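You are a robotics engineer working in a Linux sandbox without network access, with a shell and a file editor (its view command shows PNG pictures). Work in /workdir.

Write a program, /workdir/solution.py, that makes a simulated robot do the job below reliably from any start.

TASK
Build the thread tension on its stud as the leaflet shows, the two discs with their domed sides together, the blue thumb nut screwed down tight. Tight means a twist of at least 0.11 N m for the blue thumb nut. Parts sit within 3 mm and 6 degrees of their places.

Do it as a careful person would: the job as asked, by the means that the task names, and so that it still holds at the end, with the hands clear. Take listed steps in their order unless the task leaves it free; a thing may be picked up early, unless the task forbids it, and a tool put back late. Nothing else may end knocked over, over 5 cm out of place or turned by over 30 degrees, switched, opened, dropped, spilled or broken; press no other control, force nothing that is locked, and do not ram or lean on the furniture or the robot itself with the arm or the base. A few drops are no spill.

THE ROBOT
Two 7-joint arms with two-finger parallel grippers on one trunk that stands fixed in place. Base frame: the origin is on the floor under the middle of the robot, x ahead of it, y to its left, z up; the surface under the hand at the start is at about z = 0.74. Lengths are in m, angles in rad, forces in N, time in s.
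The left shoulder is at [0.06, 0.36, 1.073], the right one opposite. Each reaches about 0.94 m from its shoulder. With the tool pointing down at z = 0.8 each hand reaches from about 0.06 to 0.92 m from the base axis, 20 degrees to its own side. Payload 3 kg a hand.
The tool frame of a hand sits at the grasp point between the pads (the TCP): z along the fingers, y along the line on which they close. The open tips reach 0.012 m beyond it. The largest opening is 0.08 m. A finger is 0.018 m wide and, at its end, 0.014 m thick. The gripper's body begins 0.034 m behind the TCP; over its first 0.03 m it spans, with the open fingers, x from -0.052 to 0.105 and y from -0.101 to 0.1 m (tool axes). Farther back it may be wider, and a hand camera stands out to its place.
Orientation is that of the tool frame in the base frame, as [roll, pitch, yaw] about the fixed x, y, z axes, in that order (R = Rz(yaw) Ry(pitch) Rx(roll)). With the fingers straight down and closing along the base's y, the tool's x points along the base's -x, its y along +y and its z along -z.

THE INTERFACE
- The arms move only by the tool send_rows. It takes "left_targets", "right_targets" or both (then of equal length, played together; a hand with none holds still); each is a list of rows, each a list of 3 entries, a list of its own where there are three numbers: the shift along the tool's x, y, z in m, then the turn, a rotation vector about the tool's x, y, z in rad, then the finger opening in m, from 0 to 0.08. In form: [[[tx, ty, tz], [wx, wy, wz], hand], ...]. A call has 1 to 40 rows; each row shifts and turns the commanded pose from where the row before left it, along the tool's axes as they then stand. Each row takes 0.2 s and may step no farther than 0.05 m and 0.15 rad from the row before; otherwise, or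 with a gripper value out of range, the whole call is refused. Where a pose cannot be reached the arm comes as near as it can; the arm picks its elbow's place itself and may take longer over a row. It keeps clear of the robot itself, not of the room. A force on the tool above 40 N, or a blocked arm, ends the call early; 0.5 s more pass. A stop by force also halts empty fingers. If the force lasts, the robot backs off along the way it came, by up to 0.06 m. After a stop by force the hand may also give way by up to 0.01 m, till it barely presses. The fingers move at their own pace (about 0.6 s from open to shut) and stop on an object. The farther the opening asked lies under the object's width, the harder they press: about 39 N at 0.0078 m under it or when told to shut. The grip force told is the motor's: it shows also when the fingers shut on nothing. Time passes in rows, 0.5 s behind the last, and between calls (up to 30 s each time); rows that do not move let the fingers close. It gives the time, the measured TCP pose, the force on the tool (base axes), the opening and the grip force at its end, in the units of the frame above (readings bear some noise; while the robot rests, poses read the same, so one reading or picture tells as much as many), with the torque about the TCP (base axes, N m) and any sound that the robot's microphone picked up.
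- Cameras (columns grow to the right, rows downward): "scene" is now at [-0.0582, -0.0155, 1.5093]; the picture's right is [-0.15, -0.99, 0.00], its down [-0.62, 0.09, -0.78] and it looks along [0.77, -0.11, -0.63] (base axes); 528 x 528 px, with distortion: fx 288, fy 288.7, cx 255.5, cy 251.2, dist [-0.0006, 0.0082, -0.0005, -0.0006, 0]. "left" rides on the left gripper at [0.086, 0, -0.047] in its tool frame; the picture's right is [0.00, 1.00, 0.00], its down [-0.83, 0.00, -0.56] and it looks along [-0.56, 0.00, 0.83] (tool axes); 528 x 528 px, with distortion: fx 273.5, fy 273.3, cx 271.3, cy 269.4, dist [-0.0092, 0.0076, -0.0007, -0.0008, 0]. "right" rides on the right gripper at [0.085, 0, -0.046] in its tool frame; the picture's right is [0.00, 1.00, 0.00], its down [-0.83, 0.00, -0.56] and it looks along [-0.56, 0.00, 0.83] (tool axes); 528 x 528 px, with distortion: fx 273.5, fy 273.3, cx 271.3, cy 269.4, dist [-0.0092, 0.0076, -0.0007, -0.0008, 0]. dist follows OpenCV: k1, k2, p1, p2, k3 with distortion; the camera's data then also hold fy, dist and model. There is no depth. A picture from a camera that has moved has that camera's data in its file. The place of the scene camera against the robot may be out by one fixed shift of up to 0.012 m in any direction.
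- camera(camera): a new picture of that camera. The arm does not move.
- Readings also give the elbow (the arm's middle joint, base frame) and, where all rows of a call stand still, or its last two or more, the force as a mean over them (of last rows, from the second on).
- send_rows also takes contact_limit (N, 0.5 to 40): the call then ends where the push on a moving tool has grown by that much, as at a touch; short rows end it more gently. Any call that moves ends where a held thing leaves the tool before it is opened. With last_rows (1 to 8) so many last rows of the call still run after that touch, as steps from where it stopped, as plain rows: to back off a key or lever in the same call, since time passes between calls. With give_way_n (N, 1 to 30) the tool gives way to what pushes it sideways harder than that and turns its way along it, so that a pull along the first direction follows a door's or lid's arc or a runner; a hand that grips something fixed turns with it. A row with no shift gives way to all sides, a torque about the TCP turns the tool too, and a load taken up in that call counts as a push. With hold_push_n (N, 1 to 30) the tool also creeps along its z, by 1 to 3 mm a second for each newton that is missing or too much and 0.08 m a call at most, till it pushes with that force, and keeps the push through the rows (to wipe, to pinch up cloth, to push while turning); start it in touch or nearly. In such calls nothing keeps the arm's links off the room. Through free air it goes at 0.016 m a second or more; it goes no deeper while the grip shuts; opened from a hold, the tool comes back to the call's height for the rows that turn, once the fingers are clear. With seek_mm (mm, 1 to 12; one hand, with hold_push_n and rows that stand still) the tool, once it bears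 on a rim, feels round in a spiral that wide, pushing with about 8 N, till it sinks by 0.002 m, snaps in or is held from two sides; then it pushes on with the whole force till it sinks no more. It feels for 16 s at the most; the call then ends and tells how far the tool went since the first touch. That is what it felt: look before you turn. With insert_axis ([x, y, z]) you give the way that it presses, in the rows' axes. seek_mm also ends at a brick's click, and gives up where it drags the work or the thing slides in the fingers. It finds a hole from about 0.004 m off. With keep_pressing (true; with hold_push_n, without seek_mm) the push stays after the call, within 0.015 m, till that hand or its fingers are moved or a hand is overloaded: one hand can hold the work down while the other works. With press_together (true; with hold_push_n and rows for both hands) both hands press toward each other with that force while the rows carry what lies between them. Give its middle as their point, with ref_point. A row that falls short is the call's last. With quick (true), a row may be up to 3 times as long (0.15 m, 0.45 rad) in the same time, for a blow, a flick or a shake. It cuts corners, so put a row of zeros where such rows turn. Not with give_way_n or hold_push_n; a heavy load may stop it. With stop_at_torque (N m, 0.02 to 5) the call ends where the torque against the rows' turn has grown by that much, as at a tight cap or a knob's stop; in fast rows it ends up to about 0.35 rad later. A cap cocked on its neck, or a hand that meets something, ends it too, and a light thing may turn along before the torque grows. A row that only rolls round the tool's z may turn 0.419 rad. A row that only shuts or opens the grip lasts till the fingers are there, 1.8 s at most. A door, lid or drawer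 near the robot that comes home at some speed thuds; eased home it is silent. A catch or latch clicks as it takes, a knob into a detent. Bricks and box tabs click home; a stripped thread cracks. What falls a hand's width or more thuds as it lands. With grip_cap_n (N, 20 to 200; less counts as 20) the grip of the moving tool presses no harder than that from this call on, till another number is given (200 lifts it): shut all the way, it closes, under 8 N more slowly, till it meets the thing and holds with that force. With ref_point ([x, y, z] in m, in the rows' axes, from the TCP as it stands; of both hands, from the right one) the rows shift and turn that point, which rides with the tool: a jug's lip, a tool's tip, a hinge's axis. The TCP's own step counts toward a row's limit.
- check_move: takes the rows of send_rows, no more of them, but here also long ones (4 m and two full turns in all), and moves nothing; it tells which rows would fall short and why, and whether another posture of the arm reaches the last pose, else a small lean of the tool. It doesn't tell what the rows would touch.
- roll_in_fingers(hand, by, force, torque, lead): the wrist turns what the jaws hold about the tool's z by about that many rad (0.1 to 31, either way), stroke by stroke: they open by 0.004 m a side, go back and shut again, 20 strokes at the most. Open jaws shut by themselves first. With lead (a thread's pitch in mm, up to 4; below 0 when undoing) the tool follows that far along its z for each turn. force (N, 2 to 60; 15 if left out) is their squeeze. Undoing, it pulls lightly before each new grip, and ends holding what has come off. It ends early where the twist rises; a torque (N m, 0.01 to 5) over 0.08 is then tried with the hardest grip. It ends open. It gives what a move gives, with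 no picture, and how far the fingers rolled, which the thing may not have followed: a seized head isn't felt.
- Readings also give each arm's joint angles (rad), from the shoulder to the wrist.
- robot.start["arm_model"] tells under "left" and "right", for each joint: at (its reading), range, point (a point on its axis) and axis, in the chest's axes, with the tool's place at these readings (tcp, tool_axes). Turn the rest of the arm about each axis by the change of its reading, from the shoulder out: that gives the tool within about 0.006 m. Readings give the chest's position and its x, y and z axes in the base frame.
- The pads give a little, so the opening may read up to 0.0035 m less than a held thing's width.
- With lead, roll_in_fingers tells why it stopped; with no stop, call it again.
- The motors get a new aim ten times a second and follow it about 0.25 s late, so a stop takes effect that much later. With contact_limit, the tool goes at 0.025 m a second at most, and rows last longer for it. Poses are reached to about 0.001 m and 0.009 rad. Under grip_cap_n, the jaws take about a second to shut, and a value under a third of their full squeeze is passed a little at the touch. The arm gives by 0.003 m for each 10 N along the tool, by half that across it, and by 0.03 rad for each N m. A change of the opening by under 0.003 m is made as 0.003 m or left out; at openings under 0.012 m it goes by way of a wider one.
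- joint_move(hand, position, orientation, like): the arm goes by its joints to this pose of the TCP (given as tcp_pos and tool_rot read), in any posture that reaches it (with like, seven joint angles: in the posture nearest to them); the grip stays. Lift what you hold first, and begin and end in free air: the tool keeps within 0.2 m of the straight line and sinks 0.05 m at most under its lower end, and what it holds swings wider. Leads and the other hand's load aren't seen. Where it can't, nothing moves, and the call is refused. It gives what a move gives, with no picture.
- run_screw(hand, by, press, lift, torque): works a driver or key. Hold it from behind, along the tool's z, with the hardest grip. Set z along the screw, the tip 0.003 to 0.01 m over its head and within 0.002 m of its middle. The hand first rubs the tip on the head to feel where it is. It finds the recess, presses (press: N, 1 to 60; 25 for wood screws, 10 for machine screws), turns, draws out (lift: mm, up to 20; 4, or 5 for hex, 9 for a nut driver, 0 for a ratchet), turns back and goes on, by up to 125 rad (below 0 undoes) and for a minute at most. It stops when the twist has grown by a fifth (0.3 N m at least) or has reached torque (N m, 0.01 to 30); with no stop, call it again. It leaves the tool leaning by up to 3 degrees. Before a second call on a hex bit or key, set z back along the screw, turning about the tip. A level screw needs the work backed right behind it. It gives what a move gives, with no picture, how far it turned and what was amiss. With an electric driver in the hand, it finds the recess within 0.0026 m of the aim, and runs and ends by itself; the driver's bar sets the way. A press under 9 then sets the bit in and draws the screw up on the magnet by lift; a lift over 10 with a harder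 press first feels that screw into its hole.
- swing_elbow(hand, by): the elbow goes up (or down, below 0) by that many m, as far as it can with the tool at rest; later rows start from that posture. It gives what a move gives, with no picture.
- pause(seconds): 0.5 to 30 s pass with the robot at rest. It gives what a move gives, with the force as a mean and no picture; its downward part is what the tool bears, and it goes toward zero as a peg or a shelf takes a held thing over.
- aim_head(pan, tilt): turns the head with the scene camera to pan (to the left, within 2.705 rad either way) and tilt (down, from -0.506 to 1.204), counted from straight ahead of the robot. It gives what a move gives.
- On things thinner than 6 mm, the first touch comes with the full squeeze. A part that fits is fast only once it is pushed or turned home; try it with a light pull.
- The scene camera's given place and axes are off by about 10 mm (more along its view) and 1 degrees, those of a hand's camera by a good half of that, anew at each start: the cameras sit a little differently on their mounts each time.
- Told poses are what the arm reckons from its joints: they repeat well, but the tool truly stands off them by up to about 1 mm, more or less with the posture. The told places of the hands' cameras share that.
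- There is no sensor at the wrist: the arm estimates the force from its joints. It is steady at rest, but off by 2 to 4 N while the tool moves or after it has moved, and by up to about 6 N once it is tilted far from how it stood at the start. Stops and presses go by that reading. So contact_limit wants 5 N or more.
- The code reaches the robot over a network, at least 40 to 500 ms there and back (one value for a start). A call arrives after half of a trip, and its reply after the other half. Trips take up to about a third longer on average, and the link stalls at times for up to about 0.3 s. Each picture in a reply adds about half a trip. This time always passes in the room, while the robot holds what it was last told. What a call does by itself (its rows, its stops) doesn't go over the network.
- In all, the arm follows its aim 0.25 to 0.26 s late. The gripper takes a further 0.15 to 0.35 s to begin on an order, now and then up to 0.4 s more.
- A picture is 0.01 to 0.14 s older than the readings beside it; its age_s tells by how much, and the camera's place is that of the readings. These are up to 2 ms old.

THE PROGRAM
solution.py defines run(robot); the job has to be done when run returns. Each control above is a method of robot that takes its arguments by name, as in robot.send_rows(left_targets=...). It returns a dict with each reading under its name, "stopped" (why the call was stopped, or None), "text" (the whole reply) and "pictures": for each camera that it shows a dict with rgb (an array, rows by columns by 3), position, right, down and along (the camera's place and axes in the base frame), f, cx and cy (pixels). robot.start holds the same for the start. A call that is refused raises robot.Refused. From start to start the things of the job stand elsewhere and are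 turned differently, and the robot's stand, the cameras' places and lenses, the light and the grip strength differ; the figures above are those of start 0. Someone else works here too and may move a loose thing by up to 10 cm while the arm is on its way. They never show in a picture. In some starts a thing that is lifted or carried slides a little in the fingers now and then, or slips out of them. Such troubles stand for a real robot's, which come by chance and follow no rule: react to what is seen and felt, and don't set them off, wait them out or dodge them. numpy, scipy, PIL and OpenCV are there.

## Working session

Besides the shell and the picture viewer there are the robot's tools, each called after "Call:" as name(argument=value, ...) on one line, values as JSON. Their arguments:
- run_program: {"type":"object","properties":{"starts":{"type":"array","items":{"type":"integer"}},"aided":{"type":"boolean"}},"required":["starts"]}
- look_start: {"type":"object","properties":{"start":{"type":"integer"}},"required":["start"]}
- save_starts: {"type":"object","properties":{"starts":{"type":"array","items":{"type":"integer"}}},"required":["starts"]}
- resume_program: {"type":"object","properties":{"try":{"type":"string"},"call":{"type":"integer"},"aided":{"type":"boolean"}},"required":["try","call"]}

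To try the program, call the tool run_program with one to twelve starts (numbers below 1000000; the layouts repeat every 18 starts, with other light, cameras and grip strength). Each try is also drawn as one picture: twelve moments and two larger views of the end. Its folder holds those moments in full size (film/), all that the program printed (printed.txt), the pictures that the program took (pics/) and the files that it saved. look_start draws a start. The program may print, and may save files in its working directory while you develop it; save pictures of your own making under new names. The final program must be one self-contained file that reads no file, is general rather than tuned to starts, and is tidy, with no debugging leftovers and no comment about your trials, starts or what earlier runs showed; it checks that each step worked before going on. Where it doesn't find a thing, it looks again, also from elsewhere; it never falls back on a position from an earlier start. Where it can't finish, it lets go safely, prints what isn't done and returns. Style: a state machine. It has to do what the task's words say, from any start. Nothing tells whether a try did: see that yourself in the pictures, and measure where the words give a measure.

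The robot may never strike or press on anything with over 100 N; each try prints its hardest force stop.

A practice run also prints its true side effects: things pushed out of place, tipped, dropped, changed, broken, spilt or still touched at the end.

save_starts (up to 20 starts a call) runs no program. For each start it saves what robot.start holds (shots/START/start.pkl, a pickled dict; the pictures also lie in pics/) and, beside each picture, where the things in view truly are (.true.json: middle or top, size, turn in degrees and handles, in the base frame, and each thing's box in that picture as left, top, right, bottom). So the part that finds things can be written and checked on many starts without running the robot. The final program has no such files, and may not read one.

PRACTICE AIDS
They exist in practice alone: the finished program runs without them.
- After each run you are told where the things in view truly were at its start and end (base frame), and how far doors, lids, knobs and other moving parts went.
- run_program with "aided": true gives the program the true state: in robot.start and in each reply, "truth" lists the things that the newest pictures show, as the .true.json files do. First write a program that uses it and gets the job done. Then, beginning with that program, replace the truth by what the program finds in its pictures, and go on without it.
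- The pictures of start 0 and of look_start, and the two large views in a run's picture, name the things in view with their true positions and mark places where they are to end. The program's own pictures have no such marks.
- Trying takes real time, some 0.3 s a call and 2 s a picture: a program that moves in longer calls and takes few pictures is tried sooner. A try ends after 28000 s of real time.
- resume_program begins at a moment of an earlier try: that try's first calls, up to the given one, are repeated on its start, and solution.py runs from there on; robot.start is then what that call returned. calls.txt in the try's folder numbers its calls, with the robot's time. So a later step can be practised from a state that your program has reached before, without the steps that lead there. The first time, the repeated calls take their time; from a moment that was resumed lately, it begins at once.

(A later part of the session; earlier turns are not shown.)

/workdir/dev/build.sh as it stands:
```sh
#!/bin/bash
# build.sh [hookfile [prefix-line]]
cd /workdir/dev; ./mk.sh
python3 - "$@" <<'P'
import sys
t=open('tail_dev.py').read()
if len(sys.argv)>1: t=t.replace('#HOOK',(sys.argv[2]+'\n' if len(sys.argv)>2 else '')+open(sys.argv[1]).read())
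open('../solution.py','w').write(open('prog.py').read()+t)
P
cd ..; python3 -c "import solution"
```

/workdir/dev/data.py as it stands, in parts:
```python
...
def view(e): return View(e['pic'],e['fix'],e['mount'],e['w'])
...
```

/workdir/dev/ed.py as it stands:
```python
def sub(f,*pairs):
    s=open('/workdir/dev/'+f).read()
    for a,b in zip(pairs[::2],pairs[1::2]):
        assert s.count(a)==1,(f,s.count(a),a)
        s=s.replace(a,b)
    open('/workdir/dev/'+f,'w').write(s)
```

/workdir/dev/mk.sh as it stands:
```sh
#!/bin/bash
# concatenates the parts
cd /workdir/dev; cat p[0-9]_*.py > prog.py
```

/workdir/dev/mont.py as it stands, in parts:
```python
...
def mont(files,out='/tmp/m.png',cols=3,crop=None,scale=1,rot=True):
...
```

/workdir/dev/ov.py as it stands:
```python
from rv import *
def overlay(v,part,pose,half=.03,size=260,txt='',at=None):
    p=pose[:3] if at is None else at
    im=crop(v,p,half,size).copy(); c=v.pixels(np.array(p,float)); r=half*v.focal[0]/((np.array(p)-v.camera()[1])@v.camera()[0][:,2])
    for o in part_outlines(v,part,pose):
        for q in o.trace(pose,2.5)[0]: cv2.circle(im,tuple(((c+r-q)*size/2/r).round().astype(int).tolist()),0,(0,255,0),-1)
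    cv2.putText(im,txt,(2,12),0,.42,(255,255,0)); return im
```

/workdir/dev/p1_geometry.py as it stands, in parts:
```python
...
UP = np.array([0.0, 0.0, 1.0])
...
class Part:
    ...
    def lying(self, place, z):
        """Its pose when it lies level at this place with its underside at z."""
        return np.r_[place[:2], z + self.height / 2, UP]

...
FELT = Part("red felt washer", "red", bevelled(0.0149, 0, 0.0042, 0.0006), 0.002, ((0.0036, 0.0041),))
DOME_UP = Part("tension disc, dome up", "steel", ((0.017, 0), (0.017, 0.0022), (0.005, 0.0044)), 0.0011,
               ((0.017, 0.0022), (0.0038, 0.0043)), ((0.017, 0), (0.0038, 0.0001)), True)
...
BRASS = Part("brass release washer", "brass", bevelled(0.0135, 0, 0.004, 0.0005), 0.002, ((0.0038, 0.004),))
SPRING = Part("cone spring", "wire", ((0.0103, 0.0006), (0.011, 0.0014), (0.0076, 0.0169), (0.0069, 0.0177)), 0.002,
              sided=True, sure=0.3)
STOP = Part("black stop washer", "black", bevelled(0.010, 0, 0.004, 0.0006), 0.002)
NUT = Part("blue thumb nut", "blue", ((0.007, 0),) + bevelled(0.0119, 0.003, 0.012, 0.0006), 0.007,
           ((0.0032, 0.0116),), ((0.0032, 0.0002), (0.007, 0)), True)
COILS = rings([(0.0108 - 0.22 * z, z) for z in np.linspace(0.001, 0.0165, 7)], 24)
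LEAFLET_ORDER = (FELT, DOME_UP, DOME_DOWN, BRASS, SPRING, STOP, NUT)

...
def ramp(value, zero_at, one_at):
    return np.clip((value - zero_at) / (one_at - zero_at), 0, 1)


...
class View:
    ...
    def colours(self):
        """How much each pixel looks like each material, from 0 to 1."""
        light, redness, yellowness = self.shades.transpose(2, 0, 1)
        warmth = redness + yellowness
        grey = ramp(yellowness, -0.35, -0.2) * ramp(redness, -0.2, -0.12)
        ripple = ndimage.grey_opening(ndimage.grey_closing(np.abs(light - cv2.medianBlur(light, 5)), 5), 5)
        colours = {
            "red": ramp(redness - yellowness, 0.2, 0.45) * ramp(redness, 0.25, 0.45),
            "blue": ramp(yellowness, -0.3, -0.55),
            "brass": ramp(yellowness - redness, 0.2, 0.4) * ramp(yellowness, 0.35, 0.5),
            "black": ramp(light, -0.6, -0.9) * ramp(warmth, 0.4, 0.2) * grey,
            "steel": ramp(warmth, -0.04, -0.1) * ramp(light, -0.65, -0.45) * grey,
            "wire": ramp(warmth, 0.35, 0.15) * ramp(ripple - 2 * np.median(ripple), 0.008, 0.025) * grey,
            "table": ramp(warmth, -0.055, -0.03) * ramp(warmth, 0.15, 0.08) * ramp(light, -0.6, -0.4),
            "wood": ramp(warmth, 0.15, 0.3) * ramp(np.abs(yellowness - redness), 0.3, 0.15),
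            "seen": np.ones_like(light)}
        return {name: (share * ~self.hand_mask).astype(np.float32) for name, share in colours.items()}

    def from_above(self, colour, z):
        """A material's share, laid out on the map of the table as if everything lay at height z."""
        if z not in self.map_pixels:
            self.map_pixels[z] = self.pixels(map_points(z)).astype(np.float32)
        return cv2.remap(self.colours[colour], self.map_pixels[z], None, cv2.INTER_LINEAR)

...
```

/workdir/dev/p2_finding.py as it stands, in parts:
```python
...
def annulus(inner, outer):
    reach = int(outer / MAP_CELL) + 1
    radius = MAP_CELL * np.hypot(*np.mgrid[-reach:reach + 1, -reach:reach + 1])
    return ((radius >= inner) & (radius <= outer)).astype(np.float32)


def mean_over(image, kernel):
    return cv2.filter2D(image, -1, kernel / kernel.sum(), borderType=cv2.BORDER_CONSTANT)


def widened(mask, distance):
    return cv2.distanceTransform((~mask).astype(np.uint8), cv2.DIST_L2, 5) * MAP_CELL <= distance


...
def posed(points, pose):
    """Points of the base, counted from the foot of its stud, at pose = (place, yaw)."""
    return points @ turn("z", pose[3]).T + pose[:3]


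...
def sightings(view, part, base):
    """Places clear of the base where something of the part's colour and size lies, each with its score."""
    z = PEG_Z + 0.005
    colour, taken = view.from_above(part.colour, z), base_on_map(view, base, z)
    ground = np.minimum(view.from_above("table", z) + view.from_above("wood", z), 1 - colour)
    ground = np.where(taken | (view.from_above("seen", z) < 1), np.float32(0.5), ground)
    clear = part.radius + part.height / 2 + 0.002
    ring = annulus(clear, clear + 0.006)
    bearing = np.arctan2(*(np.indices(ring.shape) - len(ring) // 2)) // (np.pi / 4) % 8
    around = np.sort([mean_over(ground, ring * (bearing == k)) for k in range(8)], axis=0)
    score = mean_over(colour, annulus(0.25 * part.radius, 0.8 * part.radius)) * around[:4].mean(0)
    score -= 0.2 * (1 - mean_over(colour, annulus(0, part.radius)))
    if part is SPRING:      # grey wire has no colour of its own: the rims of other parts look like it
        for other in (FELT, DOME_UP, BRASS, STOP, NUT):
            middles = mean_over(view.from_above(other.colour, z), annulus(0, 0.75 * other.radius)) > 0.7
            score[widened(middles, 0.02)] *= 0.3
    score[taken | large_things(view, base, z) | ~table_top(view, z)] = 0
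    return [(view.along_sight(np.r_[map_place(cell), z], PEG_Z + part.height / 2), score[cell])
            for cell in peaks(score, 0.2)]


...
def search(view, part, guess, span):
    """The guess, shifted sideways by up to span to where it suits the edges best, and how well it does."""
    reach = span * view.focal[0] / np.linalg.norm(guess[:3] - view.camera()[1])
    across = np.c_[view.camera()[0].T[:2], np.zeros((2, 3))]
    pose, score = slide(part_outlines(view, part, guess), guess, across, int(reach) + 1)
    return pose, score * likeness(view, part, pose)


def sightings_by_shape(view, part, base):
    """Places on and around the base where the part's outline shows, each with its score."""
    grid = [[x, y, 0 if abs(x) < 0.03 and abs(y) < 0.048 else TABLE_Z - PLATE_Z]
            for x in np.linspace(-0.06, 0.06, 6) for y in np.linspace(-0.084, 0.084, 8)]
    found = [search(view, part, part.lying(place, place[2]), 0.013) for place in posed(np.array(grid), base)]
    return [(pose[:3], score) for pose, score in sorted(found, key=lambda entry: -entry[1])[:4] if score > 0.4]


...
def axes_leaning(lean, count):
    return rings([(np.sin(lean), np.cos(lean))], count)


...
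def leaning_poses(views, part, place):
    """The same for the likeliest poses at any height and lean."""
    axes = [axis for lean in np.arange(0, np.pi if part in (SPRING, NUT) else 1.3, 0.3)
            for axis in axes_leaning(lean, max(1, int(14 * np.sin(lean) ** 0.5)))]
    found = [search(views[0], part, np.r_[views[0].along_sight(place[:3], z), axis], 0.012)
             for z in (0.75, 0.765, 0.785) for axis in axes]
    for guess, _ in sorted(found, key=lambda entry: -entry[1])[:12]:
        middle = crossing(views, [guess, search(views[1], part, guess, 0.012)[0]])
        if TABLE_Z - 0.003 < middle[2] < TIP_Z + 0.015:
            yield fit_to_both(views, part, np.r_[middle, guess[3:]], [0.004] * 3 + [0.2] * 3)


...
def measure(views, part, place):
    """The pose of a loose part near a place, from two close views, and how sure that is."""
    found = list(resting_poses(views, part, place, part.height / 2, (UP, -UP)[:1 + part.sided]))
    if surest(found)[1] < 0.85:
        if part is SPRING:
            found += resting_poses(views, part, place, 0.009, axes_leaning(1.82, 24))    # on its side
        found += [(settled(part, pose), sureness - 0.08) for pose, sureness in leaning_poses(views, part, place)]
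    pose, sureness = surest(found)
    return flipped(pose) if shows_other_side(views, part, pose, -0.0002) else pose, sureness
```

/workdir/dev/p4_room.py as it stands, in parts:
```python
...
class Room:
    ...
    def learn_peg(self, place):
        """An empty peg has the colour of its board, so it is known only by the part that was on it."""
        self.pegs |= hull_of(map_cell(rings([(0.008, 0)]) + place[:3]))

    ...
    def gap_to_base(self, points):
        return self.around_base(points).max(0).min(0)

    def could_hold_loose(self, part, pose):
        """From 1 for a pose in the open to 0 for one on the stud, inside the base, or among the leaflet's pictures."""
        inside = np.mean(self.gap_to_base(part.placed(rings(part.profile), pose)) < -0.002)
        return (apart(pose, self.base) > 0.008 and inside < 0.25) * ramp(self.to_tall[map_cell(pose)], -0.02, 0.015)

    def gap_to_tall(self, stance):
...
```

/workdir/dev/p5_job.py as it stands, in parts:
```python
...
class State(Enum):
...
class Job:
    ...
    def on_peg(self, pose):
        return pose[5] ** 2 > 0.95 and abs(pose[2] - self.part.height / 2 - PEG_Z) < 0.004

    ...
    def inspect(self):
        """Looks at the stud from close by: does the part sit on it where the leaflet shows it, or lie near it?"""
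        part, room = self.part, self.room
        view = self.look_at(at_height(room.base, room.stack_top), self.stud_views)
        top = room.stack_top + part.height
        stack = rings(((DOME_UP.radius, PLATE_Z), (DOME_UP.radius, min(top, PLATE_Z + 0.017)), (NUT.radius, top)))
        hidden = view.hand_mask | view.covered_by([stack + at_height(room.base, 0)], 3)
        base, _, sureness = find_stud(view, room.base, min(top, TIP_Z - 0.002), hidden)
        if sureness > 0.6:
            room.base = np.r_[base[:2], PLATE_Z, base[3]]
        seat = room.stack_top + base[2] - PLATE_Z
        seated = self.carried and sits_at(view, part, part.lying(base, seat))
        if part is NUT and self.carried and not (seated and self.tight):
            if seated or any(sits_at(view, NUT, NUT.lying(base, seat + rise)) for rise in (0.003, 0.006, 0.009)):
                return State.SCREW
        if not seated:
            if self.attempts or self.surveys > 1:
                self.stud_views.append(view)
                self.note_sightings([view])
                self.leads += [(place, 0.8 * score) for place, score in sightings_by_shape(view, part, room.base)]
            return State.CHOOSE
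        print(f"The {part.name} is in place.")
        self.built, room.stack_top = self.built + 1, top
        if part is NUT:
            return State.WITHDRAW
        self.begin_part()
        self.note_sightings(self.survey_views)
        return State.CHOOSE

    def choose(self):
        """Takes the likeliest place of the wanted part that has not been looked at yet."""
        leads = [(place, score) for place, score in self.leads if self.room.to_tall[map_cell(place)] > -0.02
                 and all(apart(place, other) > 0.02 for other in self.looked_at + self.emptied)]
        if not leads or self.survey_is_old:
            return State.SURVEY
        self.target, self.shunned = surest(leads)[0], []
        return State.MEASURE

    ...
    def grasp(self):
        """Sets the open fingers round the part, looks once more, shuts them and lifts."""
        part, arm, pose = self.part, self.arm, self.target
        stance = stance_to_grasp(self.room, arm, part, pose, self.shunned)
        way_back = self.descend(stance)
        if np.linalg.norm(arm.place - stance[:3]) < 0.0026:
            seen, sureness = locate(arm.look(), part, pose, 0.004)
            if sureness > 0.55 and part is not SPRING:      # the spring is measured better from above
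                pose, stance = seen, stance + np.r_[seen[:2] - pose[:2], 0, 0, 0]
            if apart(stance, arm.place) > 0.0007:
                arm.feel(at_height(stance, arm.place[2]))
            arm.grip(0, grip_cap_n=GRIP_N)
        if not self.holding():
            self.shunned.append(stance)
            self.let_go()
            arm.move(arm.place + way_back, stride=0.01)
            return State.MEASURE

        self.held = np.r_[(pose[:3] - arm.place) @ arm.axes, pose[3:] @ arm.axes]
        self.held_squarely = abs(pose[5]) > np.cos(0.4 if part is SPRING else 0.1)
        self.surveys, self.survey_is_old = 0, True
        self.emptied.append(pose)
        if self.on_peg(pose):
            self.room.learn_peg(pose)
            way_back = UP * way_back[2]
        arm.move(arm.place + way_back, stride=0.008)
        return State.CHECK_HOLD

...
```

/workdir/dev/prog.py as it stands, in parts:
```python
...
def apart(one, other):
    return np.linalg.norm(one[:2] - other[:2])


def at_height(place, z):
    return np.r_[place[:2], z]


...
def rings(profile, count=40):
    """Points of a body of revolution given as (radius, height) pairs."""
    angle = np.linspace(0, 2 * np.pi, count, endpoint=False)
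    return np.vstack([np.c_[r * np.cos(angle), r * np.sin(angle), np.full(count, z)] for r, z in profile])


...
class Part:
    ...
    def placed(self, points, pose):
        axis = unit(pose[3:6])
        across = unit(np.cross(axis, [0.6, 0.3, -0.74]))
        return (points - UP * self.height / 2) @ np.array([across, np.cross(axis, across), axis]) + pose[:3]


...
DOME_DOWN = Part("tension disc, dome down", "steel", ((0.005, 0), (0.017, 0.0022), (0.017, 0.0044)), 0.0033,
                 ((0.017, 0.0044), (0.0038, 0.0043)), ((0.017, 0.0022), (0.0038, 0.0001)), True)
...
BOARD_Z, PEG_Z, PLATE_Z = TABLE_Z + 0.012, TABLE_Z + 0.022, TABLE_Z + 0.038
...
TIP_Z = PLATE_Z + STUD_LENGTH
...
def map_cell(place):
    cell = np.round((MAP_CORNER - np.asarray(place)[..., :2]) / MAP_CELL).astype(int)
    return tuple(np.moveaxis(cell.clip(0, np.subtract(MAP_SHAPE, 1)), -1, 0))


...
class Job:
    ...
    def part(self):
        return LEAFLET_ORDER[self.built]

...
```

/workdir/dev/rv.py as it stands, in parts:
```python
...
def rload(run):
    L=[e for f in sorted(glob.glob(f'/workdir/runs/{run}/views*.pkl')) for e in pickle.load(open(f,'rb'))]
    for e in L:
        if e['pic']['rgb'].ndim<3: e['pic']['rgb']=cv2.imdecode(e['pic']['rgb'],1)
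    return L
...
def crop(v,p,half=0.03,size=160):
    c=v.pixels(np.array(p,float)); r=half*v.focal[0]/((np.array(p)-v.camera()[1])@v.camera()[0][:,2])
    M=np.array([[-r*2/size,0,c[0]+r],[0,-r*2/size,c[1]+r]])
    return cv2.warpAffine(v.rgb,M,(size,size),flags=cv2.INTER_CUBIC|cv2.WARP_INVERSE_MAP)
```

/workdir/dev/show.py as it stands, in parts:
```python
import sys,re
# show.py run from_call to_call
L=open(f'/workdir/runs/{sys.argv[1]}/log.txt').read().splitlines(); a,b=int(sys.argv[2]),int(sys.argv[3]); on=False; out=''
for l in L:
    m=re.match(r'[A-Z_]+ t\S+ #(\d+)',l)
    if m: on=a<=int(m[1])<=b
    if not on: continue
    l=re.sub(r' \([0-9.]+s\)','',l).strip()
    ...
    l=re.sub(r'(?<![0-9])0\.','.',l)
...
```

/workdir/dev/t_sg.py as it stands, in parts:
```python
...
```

```bash
cd /workdir/dev; export OMP_NUM_THREADS=1; python3 - <<'E'
from ed import sub
sub('p1_geometry.py','''        colours = {
''','''        glint = ramp(ndimage.grey_closing(light, 7), -1.0, -0.7)
        colours = {
''','''ramp(ripple - 2 * np.median(ripple), 0.008, 0.025) * grey,''','''ramp(ripple - 2 * np.median(ripple), 0.008, 0.025) * grey * glint,''')
sub('p2_finding.py','''    ground = np.minimum(view.from_above("table", z)''','''    if part is SPRING:      # grey wire has no colour of its own: the rims of other parts look like it
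        for other in (FELT, DOME_UP, BRASS, STOP, NUT):
            middles = mean_over(view.from_above(other.colour, z), annulus(0, 0.75 * other.radius)) > 0.7
            taken |= widened(middles, 0.6 * other.radius + 0.002)
    ground = np.minimum(view.from_above("table", z)''','''    if part is SPRING:      # grey wire has no colour of its own: the rims of other parts look like it
        for other in (FELT, DOME_UP, BRASS, STOP, NUT):
            middles = mean_over(view.from_above(other.colour, z), annulus(0, 0.75 * other.radius)) > 0.7
            score[widened(middles, 0.02)] *= 0.3
''','')
sub('p2_finding.py','''    found = [search(view, part, part.lying(place, place[2]), 0.013) for place in posed(np.array(grid), base)]
''','''    axes = [UP, -UP, *axes_leaning(SPRING_LEAN, 8)] if part is SPRING else [UP]
    found = [search(view, part, np.r_[place + UP * part.height / 2, axis], 0.013)
             for place in posed(np.array(grid), base) for axis in axes]
''','''axes_leaning(1.82, 24))    # on its side''','''axes_leaning(SPRING_LEAN, 24))''')
sub('p1_geometry.py','''LEAFLET_ORDER =''','''SPRING_LEAN = 1.82              # of its axis, when it lies on its side
LEAFLET_ORDER =''')
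E
./mk.sh; (python3 t_m.py 4 '017_*' '018_*' '019_*' '026_*' '032_*'; python3 t_sg.py '017_*' '019_*' '026_*' '032_*') > /tmp/after.txt 2>&1; cat /tmp/after.txt | cut -c1-2500
```

```text
019_54.v82 b4 s0.40 e1.8 104/104 | 019_55.v63 b4 s0.40 e3.2 0/16 | 019_59.v113 b4 s0.45 FALSE | 019_59.v115 b4 s0.39 FALSE | 019_59.v117 b4 s0.46 FALSE | 026_73.v80 b4 s0.31 FALSE | 026_73.v101 b4 s0.32 FALSE | 026_73.v103 b4 s0.35 FALSE | 032_92.v150 b4 s0.47 FALSE | 032_92.v152 b4 s0.39 FALSE | 032_92.v182 b4 s0.34 FALSE | 032_92.v184 b4 s0.52 FALSE | 032_93.v82 b4 s0.59 e3.3 0/0 | 032_97.v77 b4 s0.39 e11.4 104/104 | 032_99.v87 b4 s0.38 e1.4 104/104 | 032_99.v100 b4 s0.29 e3.9 104/104
4 79 s [0.287 0.466 0.707] err [ 0.9  1.8 11.4] false 102 0.52 t 4.6
01738 0S:.90/.23 1S:-/.21 27D:.98/.29
01740 0S:.93/.27 1S:-/0 33D:.88/.29
01741 0S:.93/.23 1S:.69/.26
01743 0S:.94/0 1S:-/.21 33D:.54/0
01745 0S:.97/0 1S:-/.23 33D:0/0
01747 0S:.86/0 1S:-/.22 29D:0/0
01748 0S:.93/.27 1S:-/.25
01749 0S:.87/.23 1S:-/.30 31D:.72/.45
01954 0S:.95/.32 1S:.91/0 60S:.93/0 61S:.95/.30 62I:-/0 66S:.79/.25 67S:.93/0 68I:-/0 72S:.95/.21 73S:.88/.23 74I:-/0 79S:.50/.49 80S:.94/.34 81I:.92/0 89S:.98/0 90S:-/.37 91I:-/0 100S:.98/.23 101S:-/0 102I:-/0
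01955 0S:.90/.23 1S:-/0 60S:.64/.28 61S:0/.32 62I:.54/0 67S:.59/.28 68S:-/0 69I:.60/0
01956 0S:.90/0 1S:-/0 68S:.62/0 69S:0/0 70I:.38/0 84S:.62/.28 85S:0/.20 86I:.33/0
01957 0S:.91/0 1S:-/.21 79S:.96/0 80S:-/0 81I:.88/0
01958 0S:.97/.50 1S:-/0
01959 0S:.88/.32 1S:.89/0 77S:.83/0 78S:.74/.29 79I:.62/0 84S:.49/.46 85S:-/.26 86I:.52/0
01960 0S:.97/0 1S:-/0 141S:.92/0 142S:.99/.22 143I:.67/0 148S:.98/0 149S:.83/.32 150I:.93/0 156S:.68/0 157S:.65/0 158I:.23/0
01961 0S:.94/0 1S:-/.35
02672 0S:.99/.28 1S:.92/0 73S:.95/0 74S:.92/.32 75I:-/0 83S:1.00/0 84S:.99/.28 85I:.99/0
02673 0S:.75/.36 1S:-/0 77S:.25/.23 78S:-/0 79I:-/0 82S:.55/0 83S:-/0 84I:0/.29 85S:.38/0 86S:-/0 87I:-/0 88S:.38/.28 89S:-/.21 90I:0/.57 97I:-/.32 98S:-/0 99S:.32/.36 100I:-/0 105S:.54/.21 106S:-/0 107I:-/0 110S:.43/0 111S:-/0 112I:-/0 113S:.36/.26 114S:-/.21 115I:-/0 118I:-/0
02674 0S:.85/0 1S:-/0
02675 0S:.86/0 1S:-/0 90S:.99/0 91S:-/0 92I:-/0 97S:.97/0 98S:-/0 99I:-/0
02676 0S:.95/0 1S:-/0 56S:.97/.22 57S:.98/0 58I:-/0 70S:.99/0 71S:.98/0 72I:-/0
02677 0S:.93/.28 1S:.67/0
02678 0S:.97/.21 1S:-/0 78S:.96/0 79S:.76/0 80I:.81/0
02679 0S:.94/0 1S:-/.23
03292 0S:.88/.24 1S:-/0 85S:.53/0 86S:0/0 87I:-/0 96S:-/0 97S:.56/0 98I:-/0 135I:-/.21 136S:0/0 137S:.53/0 138I:-/0 143S:-/.27 144S:.52/.28 145I:-/.22 166S:-/0 167S:.55/0 168I:.35/0 171S:0/.24 172S:0/.53 173I:.26/0 194S:.54/.20 195S:0/0 196I:-/0 200S:.60/.33 201I:-/0
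03293 0S:.87/0 1S:-/0 79S:.94/0 80S:-/.21 81I:-/0 86S:.95/0 87S:.95/0 88I:.43/0
03294 0S:.96/0 1S:-/0 67S:.93/.28 68S:.86/.20 69I:-/0 74S:.98/.30 75S:.86/0 76I:.56/0
03295 0S:.90/.22 1S:.86/0
03296 0S:.98/0 1S:-/0
03297 0S:.93/.28 1S:-/.32 65S:.86/.22 66S:.83/.24 67I:.89/0 74S:.59/.28 75S:.57/.24 76I:0/0 93S:0/.36 94S:0/.26 95I:.26/0 116S:0/.23 117S:0/.30 118I:.27/0 138I:.25/0 139S:0/0 140S:0/.31 141I:.31/0 156S:0/.38 157S:0/.30 158I:.27/0
03298 0S:.98/.27 1S:-/.40
03299 0S:.96/.44 1S:-/.42 75S:0/.41 76S:.59/.31 77I:.38/0 84S:.29/.40 85S:.28/.27 86I:.36/0 97S:.40/.33 98S:-/.24 99I:.29/0 112I:0/0 117S:.48/0 118S:.48/.23 119I:.25/0 124S:.31/.34 125S:.22/.34 126I:0/0
```

View /tmp/m.png

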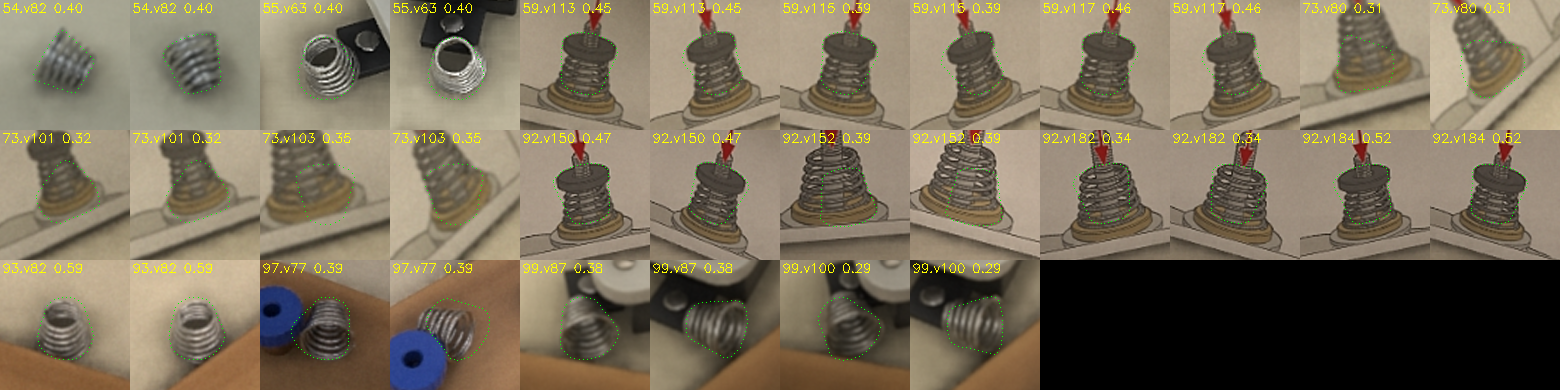

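```bash
cd /workdir/dev; export OMP_NUM_THREADS=1; cat t_sit.py t_h.py | cut -c1-220; python3 t_sit.py '031_*' '032_*' '026_*' | tail -12 | cut -c1-1200;  python3 t_h.py '031_*' '032_*' | tail -12 | cut -c1-1500
```

```text
from cases import *
import collections
def one(r):
    L=rload(r); out=[]
    for i,e in enumerate(L):
        if e['state']!='INSPECT': continue
        b=e['built']; part=LEAFLET_ORDER[b]; v=V(e); c,t=truth_of(e,at_height(e['base'],.8))
        st=PLATE_Z+sum(p.height for p in LEAFLET_ORDER[:b]); top=st+part.height
        present=c is not None and apart(c,e['base'])<.005 and c[2]>st
        stack = rings(((DOME_UP.radius, PLATE_Z), (DOME_UP.radius, min(top, PLATE_Z + 0.017)), (NUT.radius, top)))
        base,_,s=find_stud(v,e['base'],min(top,TIP_Z-.002),v.hand_mask|v.covered_by([stack+at_height(e['base'],0)],3))
        z=st+(.006 if b==6 and present and c[2]>.825 else 0)
        seen,s=locate(v,part,part.lying(base,z+base[2]-PLATE_Z),.006)
        out.append((b,present,s,apart(seen,base)*1e3,sits_at(v,part,part.lying(base,z+base[2]-PLATE_Z)),f'{r}.v{i}',hole_rise(v,part,seen)*1e3 if b in(1,2) else 0))
    return out
if __name__=='__main__':
    R=over(one,sys.argv[1:] or ['018_*','019_*'])
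    for b in range(7):
        P=np.array([(r[2],r[3],r[6]) for r in R if r[0]==b and r[1]]); A=[r for r in R if r[0]==b and not r[1]]
        print(b,len(P),'s',P[:,0].min().round(2),np.median(P[:,0]).round(2),'off',P[:,1].max().round(1),'rise',P[:,2].min().round(1),P[:,2].max().round(1),'absent',len(A),[(round(float(r[2]),2),round(float(r[3]),1)) for 
    print([r for r in R if r[1]!=r[4]])
from cases import *
def one(r):
    L=rload(r); out=[]
    for i,e in enumerate(L):
        if e['state'] not in('GRASP','CHECK_HOLD','ALIGN') or (e['state']=='ALIGN' and L[i-2]['state']=='ALIGN'): continue
        part=LEAFLET_ORDER[e['built']]; v=V(e); c,t=truth_of(e); n=f"{r[1:3]}_{r[9:]}.v{i}"
        if c is None or np.linalg.norm(c-v.tcp)>.025: continue
        if e['state']=='GRASP':
            if t%180: continue
            g=settled(part,np.r_[e['target'][:2],c[2],UP*(1 if t==0 else -1)]); p,s=locate(v,part,g,.004)
            out.append(('final',e['built'],n,s,(p[:3]-c)@v.tool_axes*1e3,0,overlay(v,part,p,.025,150,n))); out.append(('meas',e['built'],n,1,(g[:3]-c)@v.tool_axes*1e3,0,None))
        else:
            h,s=find_in_hand(v,part,e['held']); p=v.pose_from_tool(h); lean=np.degrees(angle_between(p[3:],UP)); lean=lean if part.sided else min(lean,180-lean)
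            out.append(('hand',e['built'],n,s,(p[:3]-c)@v.tool_axes*1e3,lean-t,overlay(v,part,p,.025,150,n)))
    return out
if __name__=='__main__':
    R=over(one,sys.argv[1:] or ['018_*','019_*'])
    for k in('meas','final','hand'):
        for b in range(7):
            T=[r for r in R if r[:2]==(k,b)]; E=np.array([r[4] for r in T])
            print(k,b,len(T),'s',np.percentile([r[3] for r in T],[0,10,50]).round(2),'mean',np.median(E,0).round(1),'p90',np.percentile(abs(E),90,axis=0).round(1))
    B=[r for r in R if r[0]!='meas' and (abs(r[4]).max()>2.8 or abs(r[5])>8 or r[3]<.45)]
    print(' | '.join(f"{r[2]} {r[0]}{r[1]} s{r[3]:.2f} {r[4].round(0)} {r[5]:.0f}" for r in B)); mont([r[6] for r in B][:50],cols=10,rot=False)
0 27 s 0.79 0.85 off 0.9 rise 0.0 0.0 absent 41 []
1 26 s 0.56 0.68 off 0.6 rise 1.1 2.6 absent 21 [(0.64, 0.3)]
2 24 s 0.53 0.62 off 0.8 rise -0.6 0.4 absent 27 [(0.38, 3.6), (0.59, 0.4), (0.44, 4.9), (0.42, 3.7), (0.39, 4.0), (0.4, 3.9), (0.38, 4.1), (0.38, 5.2), (0.38, 7.6), (0.35, 5.1), (0.35, 3.8), (0.43, 2.5), (0.39, 5.8), (0.33, 7.0), (0.44, 3.9), (0.39, 3.8), (0.44, 2.3), (0.42, 7.2), (0.41, 6.8), (0.34, 4.0), (0.36, 5.6), (0.32, 3.7), (0.43, 6.0), (0.42, 3.3), (0.37, 7.5), (0.37, 3.5), (0.39, 3.7)]
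3 24 s 0.68 0.84 off 0.8 rise 0.0 0.0 absent 13 []
4 20 s 0.37 0.69 off 2.0 rise 0.0 0.0 absent 43 []
5 20 s 0.57 0.8 off 1.2 rise 0.0 0.0 absent 6 []
6 40 s 0.82 0.94 off 1.2 rise 0.0 0.0 absent 9 []
[(2, False, np.float64(0.5890036268921003), np.float64(0.4173414903160979), True, '031_start88.v29', np.float64(-0.3999999999999993)), (1, False, np.float64(0.6445621523474075), np.float64(0.3247230215609689), True, '032_start95.v69', np.float64(1.5000000000000013))]
final 3 23 s [0.74 0.79 0.89] mean [-0.1  0.2 -0.3] p90 [0.7 1.  1. ]
final 4 26 s [0.26 0.48 0.72] mean [-0.3 -0.1  0.2] p90 [2.3 1.  0.9]
final 5 17 s [0.62 0.74 0.96] mean [-0.4 -0.2 -0.2] p90 [1.  0.7 0.8]
final 6 20 s [0.7  0.87 0.96] mean [-0.1 -0.4 -0.3] p90 [0.9 0.8 1. ]
hand 0 67 s [0.2  0.78 0.84] mean [ 0.2 -0.  -0.3] p90 [1.1 1.  1. ]
hand 1 67 s [0.65 0.77 0.89] mean [-0.  -0.  -0.3] p90 [0.9 1.2 1.2]
hand 2 66 s [0.48 0.82 0.93] mean [ 0.2 -0.2 -0.6] p90 [1.1 0.8 1.4]
hand 3 59 s [0.79 0.85 0.91] mean [-0.1 -0.1 -0.3] p90 [1.  0.7 1.1]
hand 4 55 s [0.22 0.38 0.6 ] mean [-0.1  0.  -0. ] p90 [1.6 1.  1.2]
hand 5 45 s [0.41 0.69 0.93] mean [-0.2 -0.1 -0.2] p90 [1.1 0.8 1.1]
hand 6 51 s [0.82 0.87 0.94] mean [-0.4 -0.3 -0.1] p90 [1.  0.9 1. ]
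31_81.v54 hand4 s0.22 [-0.  2. -1.] -11 | 31_81.v55 hand4 s0.25 [ 0.  1. -2.] -10 | 31_82.v47 final4 s0.52 [-3.  1.  1.] 0 | 31_82.v48 hand4 s0.36 [ 5.  1. -3.] 4 | 31_83.v41 final4 s0.49 [-3.  0.  0.] 0 | 31_83.v43 hand4 s0.50 [-0.  1. -1.] -8 | 31_83.v44 hand4 s0.41 [-1.  1. -1.] -7 | 31_85.v50 hand4 s0.44 [-0.  0. -0.] -1 | 31_89.v51 hand4 s0.43 [ 1. -1. -1.] 9 | 32_92.v15 hand0 s0.20 [ 5. -3.  0.] 15 | 32_92.v54 final2 s0.08 [ 5.  3. -0.] 0 | 32_93.v12 final0 s0.40 [-1. -1. -0.] 0 | 32_93.v77 final4 s0.53 [-4. -1.  1.] 0 | 32_93.v84 final4 s0.41 [-1.  0.  0.] 0 | 32_93.v85 hand4 s0.44 [-2. -1.  0.] 0 | 32_93.v92 hand4 s0.44 [-1. -1. -0.] 1 | 32_93.v93 hand4 s0.32 [-0. -0.  0.] -1 | 32_93.v94 hand4 s0.31 [ 2. -1. -1.] 0 | 32_94.v23 final1 s0.43 [-0. -0. -1.] 0 | 32_94.v40 final2 s0.00 [-19.   5.   8.] 0 | 32_96.v116 hand5 s0.41 [-3.  1. -3.] 15 | 32_97.v72 final4 s0.26 [1. 0. 0.] 0 | 32_97.v73 hand4 s0.23 [-7.  0.  7.] 5
```

```bash
cd /workdir; python3 dev/show.py 032_start98 112 140 | cut -c1-600 | sed 's/ w\.0[0-9]* T/ T/g'; cd dev; export OMP_NUM_THREADS=1; cat > /tmp/a.py <<'E'
import sys; sys.path.insert(0,'/workdir/dev')
from cases import *
ims=[]
L=rload('032_start98'); n=0
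for i,e in enumerate(L):
    if e['n']>118 and e['state'] in('INSPECT','MEASURE') and apart(V(e).tcp,e['base'])<.05 and n<5: ims+=[crop(V(e),at_height(e['base'],.81),.045,300)]; n+=1; print(i,e['state'])
mont(ims,cols=5,rot=False,out='/tmp/m2.png')
E
python3 /tmp/a.py
```

```text
CHECK_HOLD #113 | view36 #114 left [608.6 151.2 800.0 0 -0] T[([.75,.159,.784],0),([.608,.152,.79],180)] | hand [.4 -.2 9.6 0 0 -1.00] .96 | hole_rise .0
CARRY #114 | place [749.4 157.9 812.8 0 0] | STAGED [749.4 157.9 869.8 0 0]
ALIGN #117 | The tension disc,dome down has left the fingers; looking for it.
SURVEY #118 | view37 #121 left [550.5 210.2 1079.9 0 -0] T[([.75,.159,.784],0),([.749,.159,.825],134)] | view38 #124 right [550.7 -210.0 1080.2 0 0] T[([.75,.159,.784],0),([.749,.159,.825],134)] | sight [812 152 764].61 | sight [811 230 764].39
INSPECT #125 | view39 #127 left [749.2 157.1 858.3 0 -0] T[([.75,.159,.784],0),([.749,.159,.825],134)] | stud [749.5 157.5 825.8] .90 | locate [742.2 156.8 788.8 0 0 1.00] .42 | sight | sight_by_shape [744 157 786].49 [775 171 737].46 [748 158 773].46 [780 148 737].45
MEASURE #127 | view40 #129 left [812.5 151.7 858.3 0 0] T[([.75,.159,.784],0),([.749,.159,.825],134)] | sight [782 178 764].38 | view41 #131 left [812.5 152.2 858.1 -.92 .01] T[([.75,.159,.784],0),([.749,.159,.825],134)] | sight [740 87 764].49 | hole_rise 1.3 | hole_rise -2.0 | measure [783.0 150.5 780.2 0 0 1.00] .10
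MEASURE #131 | view42 #133 left [741.1 87.2 858.5 0 -0] T[([.75,.159,.784],0),([.749,.159,.825],134)] | sight [848 236 764].25 [819 224 764].22 | view43 #135 left [741.3 86.8 857.8 1.18 0] T[([.75,.159,.784],0),([.749,.159,.825],134)] | sight | hole_rise 4.5 | hole_rise -.7 | measure [735.5 103.9 780.2 0 0 -1.00] .15
MEASURE #135 | view44 #137 left [743.8 157.7 857.5 0 -0] T[([.75,.159,.784],0),([.749,.159,.825],134)] | sight | view45 #139 left [744.2 157.5 858.2 -.78 -0] T[([.75,.159,.784],0),([.749,.159,.825],134)] | sight [801 139 764].23 | hole_rise 2.6 | hole_rise 4.5 | measure [752.0 156.9 780.2 0 0 -1.00] .46
MEASURE #139 | view46 #141 left [811.5 230.6 857.4 -.01 -0] T[([.75,.159,.784],0),([.749,.159,.825],134)] | sight | view47 #143 left [811.5 230.7 858.1 -.91 -.01] T[([.75,.159,.784],0),([.749,.159,.825],134)] | sight [730 74 764].32 [745 5 764].25 | hole_rise 2.9 | hole_rise 4.1 | measure [826.6 234.4 780.2 0 0 -1.00] .01
39 INSPECT
44 MEASURE
45 MEASURE
48 MEASURE
49 MEASURE
```

View /tmp/m2.png

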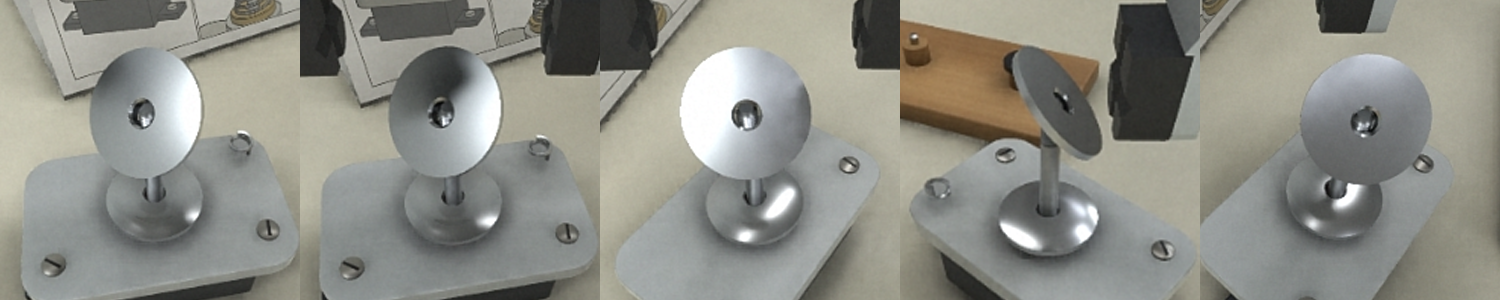

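```bash
cd /workdir/dev; export OMP_NUM_THREADS=1; python3 - <<'E'
from ed import sub
sub('p2_finding.py','''for z in (0.75, 0.765, 0.785) for axis in axes]''','''for z in (BOARD_Z, PEG_Z + 0.003, max(place[2], PLATE_Z + 0.007)) for axis in axes]''')
sub('p4_room.py','''"""From 1 for a pose in the open to 0 for one on the stud, inside the base, or among the leaflet's pictures."""
        inside = np.mean(self.gap_to_base(part.placed(rings(part.profile), pose)) < -0.002)
        return (apart(pose, self.base) > 0.008 and inside < 0.25) * ramp(self.to_tall[map_cell(pose)], -0.02, 0.015)
''','''"""From 1 for a pose in the open to 0 for one down the stud, in the base, or among the leaflet's pictures."""
        inside = np.mean(self.gap_to_base(part.placed(rings(part.profile), pose)) < -0.002) > 0.25
        threaded = apart(pose, self.base) < 0.008 and pose[2] < TIP_Z - 0.01
        return 0.0 if inside or threaded else ramp(self.to_tall[map_cell(pose)], -0.02, 0.015)
''')
sub('p5_job.py','''            return State.CHOOSE
        print(f"The {part.name} is in place.")''','''            if self.carried:        # it may hang askew on the tip
                self.leads.append((at_height(room.base, TIP_Z), 0.45))
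            return State.CHOOSE
        print(f"The {part.name} is in place.")''',
'''            self.room.learn_peg(pose)
            way_back = UP * way_back[2]
''','''            self.room.learn_peg(pose)
        if self.on_peg(pose) or apart(pose, self.room.base) < 0.008:
            way_back = UP * way_back[2]
''')
E
./mk.sh; cat hook_resume.py; grep -n "^SURVEY" ../runs/032_start9[2789]/log.txt | grep -v "built[013]" | cut -c1-90 | head -30
cat > /tmp/a.py <<'E'
import sys; sys.path.insert(0,'/workdir/dev')
from cases import *
L=rload('032_start98')
for a,b in((44,45),(48,49)):
    print(measure([V(L[a]),V(L[b])],DOME_DOWN,at_height(L[a]['base'],TIP_Z)))
E
python3 /tmp/a.py
```

```text
_init = Job.__init__
def init(s, robot):
    for side in ('left', 'right'):
        r = robot.send_rows(**{side + '_targets': [[[0, 0, -0.02], [0, 0, 0], 0.08]] * 6})
    robot.start = dict(r, pictures={side: robot.camera(camera=side)['pictures'][side] for side in ('left', 'right')})
    _init(s, robot)
    s.built = _BUILT[min(_BUILT, key=lambda t: abs(t - r['time']))]; s.attempts = 1; s.carried = True
Job.__init__ = init
_rinit = Room.__init__
def rinit(s, base):
    _rinit(s, base); s.stack_top += sum(p.height for p in LEAFLET_ORDER[:_L['job'].built])
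Room.__init__ = rinit
../runs/032_start92/log.txt:228:SURVEY t253.3 #152 built2 [648.8 -308.4 764.2 0.00 0.00 1.
../runs/032_start92/log.txt:390:SURVEY t401.1 #254 built4 [626.0 277.6 770.9 0.00 0.00 1.0
../runs/032_start92/log.txt:435:SURVEY t480.0 #292 built4 [532.7 -58.4 744.5 -0.35 -0.14 0
../runs/032_start92/log.txt:609:SURVEY t602.1 #390 built4 [544.7 -95.2 744.9 -0.34 -0.17 0
../runs/032_start92/log.txt:635:SURVEY t637.6 #407 built4 [657.7 -101.9 770.9] 
../runs/032_start92/log.txt:717:SURVEY t782.2 #460 built4 [674.9 -114.2 770.9] 
../runs/032_start92/log.txt:736:SURVEY t812.1 #473 built4 [669.3 -15.5 785.4] 
../runs/032_start92/log.txt:818:SURVEY t956.3 #525 built4 [783.0 68.9 770.9] 
../runs/032_start92/log.txt:837:SURVEY t991.4 #539 built4 [671.1 -34.9 782.8] 
../runs/032_start97/log.txt:188:SURVEY t235.5 #130 built2 [773.6 -193.5 764.2 0.00 0.00 1.
../runs/032_start97/log.txt:295:SURVEY t350.8 #204 built4 [714.7 312.8 770.9 0.00 0.00 1.0
../runs/032_start97/log.txt:334:SURVEY t413.9 #236 built4 [707.9 158.7 744.1 -0.25 0.22 0.
../runs/032_start97/log.txt:414:SURVEY t553.6 #301 built4 [633.5 -55.5 748.9 0.00 0.00 1.0
../runs/032_start97/log.txt:503:SURVEY t711.0 #372 built4 [622.4 -57.9 748.9 0.00 0.00 1.0
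../runs/032_start97/log.txt:601:SURVEY t840.1 #434 built4 [643.4 -85.5 742.8 -0.29 -0.14 0
../runs/032_start97/log.txt:662:SURVEY t951.5 #473 built4 [841.9 55.2 770.9] 
../runs/032_start98/log.txt:172:SURVEY t225.4 #118 built2 [608.0 151.3 742.2 0.00 0.00 1.0
../runs/032_start98/log.txt:274:SURVEY t327.8 #167 built2 [789.0 80.7 764.2] 
../runs/032_start98/log.txt:376:SURVEY t432.1 #216 built2 [726.5 16.6 764.2] 
../runs/032_start99/log.txt:238:SURVEY t284.9 #161 built2 [600.4 -13.1 742.2 0.00 0.00 1.0
../runs/032_start99/log.txt:340:SURVEY t386.5 #230 built4 [662.8 285.7 770.9 0.00 0.00 1.0
../runs/032_start99/log.txt:377:SURVEY t437.9 #257 built4 [716.5 130.7 786.9 0.00 0.00 1.0
../runs/032_start99/log.txt:426:SURVEY t510.3 #288 built4 [698.0 -62.1 770.9] 
../runs/032_start99/log.txt:506:SURVEY t639.9 #337 built4 [701.3 -39.5 770.9] 
../runs/032_start99/log.txt:532:SURVEY t687.3 #355 built4 [857.5 -45.3 770.9] 
(array([ 0.748,  0.159,  0.826, -0.55 ,  0.444,  0.707]), np.float64(0.8050761255883))
(array([ 0.748,  0.158,  0.825, -0.566,  0.443,  0.695]), np.float64(0.43053710113958926))
```

```bash
cd /workdir/dev; export OMP_NUM_THREADS=1; python3 - <<'E'
from ed import sub
sub('p5_job.py','''all(apart(place, other) > 0.02 for other in self.looked_at + self.emptied)]''','''all(np.linalg.norm(place - other[:3]) > 0.02 for other in self.looked_at + self.emptied)]''')
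E
./build.sh hook_resume.py '_BUILT={225:2,401:4,414:4,553:4,438:4}'
```

```text
(no output)
```

Call:
resume_program(try="032_start98", call=118, aided=true)

```text
start 98: the program ran to its end; ended at 666 s after 187 calls; force stops 0; side effects: none; picture: runs/033_start98/film.png
truly, at the start (base frame, m): red felt washer middle [0.71, -0.009, 0.764], turned -60.0 degrees; tension disc middle [0.636, 0.397, 0.764], turned -55.0 degrees; tension disc middle [0.743, -0.066, 0.764], turned -60.0 degrees; brass release washer middle [0.711, 0.289, 0.764], turned -55.0 degrees; cone spring middle [0.599, 0.452, 0.771], turned -55.0 degrees; black stop washer middle [0.677, 0.048, 0.764], turned -60.0 degrees; blue thumb nut middle [0.674, 0.343, 0.768], turned -55.0 degrees; long peg board middle [0.655, 0.37, 0.753], turned -55.0 degrees
truly, at the end (base frame, m): tension disc middle [0.75, 0.159, 0.784], turned -12.0 degrees; tension disc middle [0.75, 0.158, 0.789], turned -7.0 degrees; brass release washer middle [0.75, 0.158, 0.793], turned -42.0 degrees; cone spring middle [0.75, 0.159, 0.804], turned -55.0 degrees; black stop washer middle [0.749, 0.158, 0.814], turned -61.0 degrees; blue thumb nut middle [0.75, 0.158, 0.822], turned -66.0 degrees; long peg board middle [0.655, 0.37, 0.753], turned -55.0 degrees
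The twist on the blue thumb nut has reached 0.2 N m. built 7 SURV1 MEAS7 GRAS6 LAY_1 TURN0 THRE5 SCRE1
```

Call:
resume_program(try="032_start92", call=254, aided=true)

```text
start 92: the program ran to its end; ended at 852 s after 173 calls; force stops 0; side effects: none; picture: runs/034_start92/film.png
truly, at the start (base frame, m): red felt washer middle [0.639, -0.244, 0.764], turned -82.0 degrees; tension disc middle [0.634, 0.211, 0.764], turned -82.0 degrees; tension disc middle [0.648, -0.309, 0.764], turned -82.0 degrees; brass release washer middle [0.652, 0.08, 0.764], turned -82.0 degrees; cone spring middle [0.625, 0.276, 0.771], turned -82.0 degrees; black stop washer middle [0.629, -0.178, 0.764], turned -82.0 degrees; blue thumb nut middle [0.643, 0.146, 0.768], turned -82.0 degrees; short peg board middle [0.639, -0.244, 0.753], turned -82.0 degrees; long peg board middle [0.639, 0.178, 0.753], turned -82.0 degrees; leaflet middle [0.881, -0.137, 0.873], turned -77.0 degrees
truly, at the end (base frame, m): tension disc middle [0.668, -0.026, 0.784], turned -29.0 degrees; tension disc middle [0.668, -0.026, 0.789], turned -101.0 degrees; brass release washer middle [0.668, -0.026, 0.793], turned -138.0 degrees; cone spring middle [0.669, -0.026, 0.804], turned 122.0 degrees; black stop washer middle [0.669, -0.026, 0.814], turned -81.0 degrees; blue thumb nut middle [0.669, -0.026, 0.822], turned -101.0 degrees; short peg board middle [0.639, -0.244, 0.753], turned -82.0 degrees
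The twist on the blue thumb nut has reached 0.2 N m. built 7 SURV2 MEAS6 GRAS6 LAY_2 TURN0 THRE4 SCRE1
```

Call:
resume_program(try="032_start97", call=301, aided=true)

```text
start 97: the program ran to its end; ended at 1088 s after 192 calls; force stops 2, the hardest at 60 N; side effects: none; picture: runs/035_start97/film.png
truly, at the start (base frame, m): red felt washer middle [0.775, -0.127, 0.764], turned -92.0 degrees; tension disc middle [0.688, 0.252, 0.764], turned -114.0 degrees; tension disc middle [0.773, -0.193, 0.764], turned -92.0 degrees; brass release washer middle [0.635, 0.131, 0.764], turned -114.0 degrees; cone spring middle [0.714, 0.312, 0.771], turned -114.0 degrees; black stop washer middle [0.778, -0.062, 0.764], turned -92.0 degrees; blue thumb nut middle [0.661, 0.191, 0.768], turned -114.0 degrees; short peg board middle [0.775, -0.127, 0.753], turned -92.0 degrees; long peg board middle [0.675, 0.221, 0.753], turned -114.0 degrees
truly, at the end (base frame, m): tension disc middle [0.702, 0.057, 0.784], turned 179.0 degrees; tension disc middle [0.702, 0.058, 0.789], turned -115.0 degrees; brass release washer middle [0.702, 0.057, 0.793], turned -82.0 degrees; cone spring middle [0.702, 0.057, 0.804], turned -41.0 degrees; black stop washer middle [0.702, 0.057, 0.814], turned -93.0 degrees; blue thumb nut middle [0.702, 0.058, 0.822], turned -120.0 degrees
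The cone spring has not come up with the hand.
The twist on the blue thumb nut has reached 0.2 N m. built 7 SURV1 MEAS7 GRAS6 LAY_2 TURN2 THRE3 SCRE1
```

Call:
resume_program(try="032_start99", call=257, aided=true)

```text
start 99: the program ran to its end; ended at 967 s after 202 calls; force stops 1, the hardest at 40 N; side effects: none; picture: runs/036_start99/film.png
truly, at the start (base frame, m): red felt washer middle [0.695, -0.13, 0.764], turned -99.0 degrees; tension disc middle [0.652, 0.22, 0.764], turned -100.0 degrees; tension disc middle [0.684, -0.195, 0.764], turned -99.0 degrees; brass release washer middle [0.628, 0.09, 0.764], turned -100.0 degrees; cone spring middle [0.664, 0.285, 0.771], turned -100.0 degrees; black stop washer middle [0.705, -0.065, 0.764], turned -99.0 degrees; blue thumb nut middle [0.64, 0.155, 0.768], turned -100.0 degrees; long peg board middle [0.646, 0.187, 0.753], turned -100.0 degrees; short peg board middle [0.695, -0.13, 0.753], turned -99.0 degrees; leaflet middle [0.898, 0.181, 0.873], turned -77.0 degrees
truly, at the end (base frame, m): red felt washer middle [0.726, 0.085, 0.78], turned -130.0 degrees; tension disc middle [0.726, 0.085, 0.784], turned -97.0 degrees; tension disc middle [0.726, 0.084, 0.789], turned -109.0 degrees; brass release washer middle [0.726, 0.085, 0.793], turned -11.0 degrees; cone spring middle [0.694, 0.131, 0.749], turned -35.0 degrees; black stop washer middle [0.705, -0.065, 0.764], turned -99.0 degrees; blue thumb nut middle [0.643, 0.153, 0.768], turned -100.0 degrees
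Cannot get the cone spring into its place.
Not done: cone spring; black stop washer; blue thumb nut built 4 SURV2 MEAS27 GRAS16 LAY_0 TURN0 THRE0 SCRE0
```

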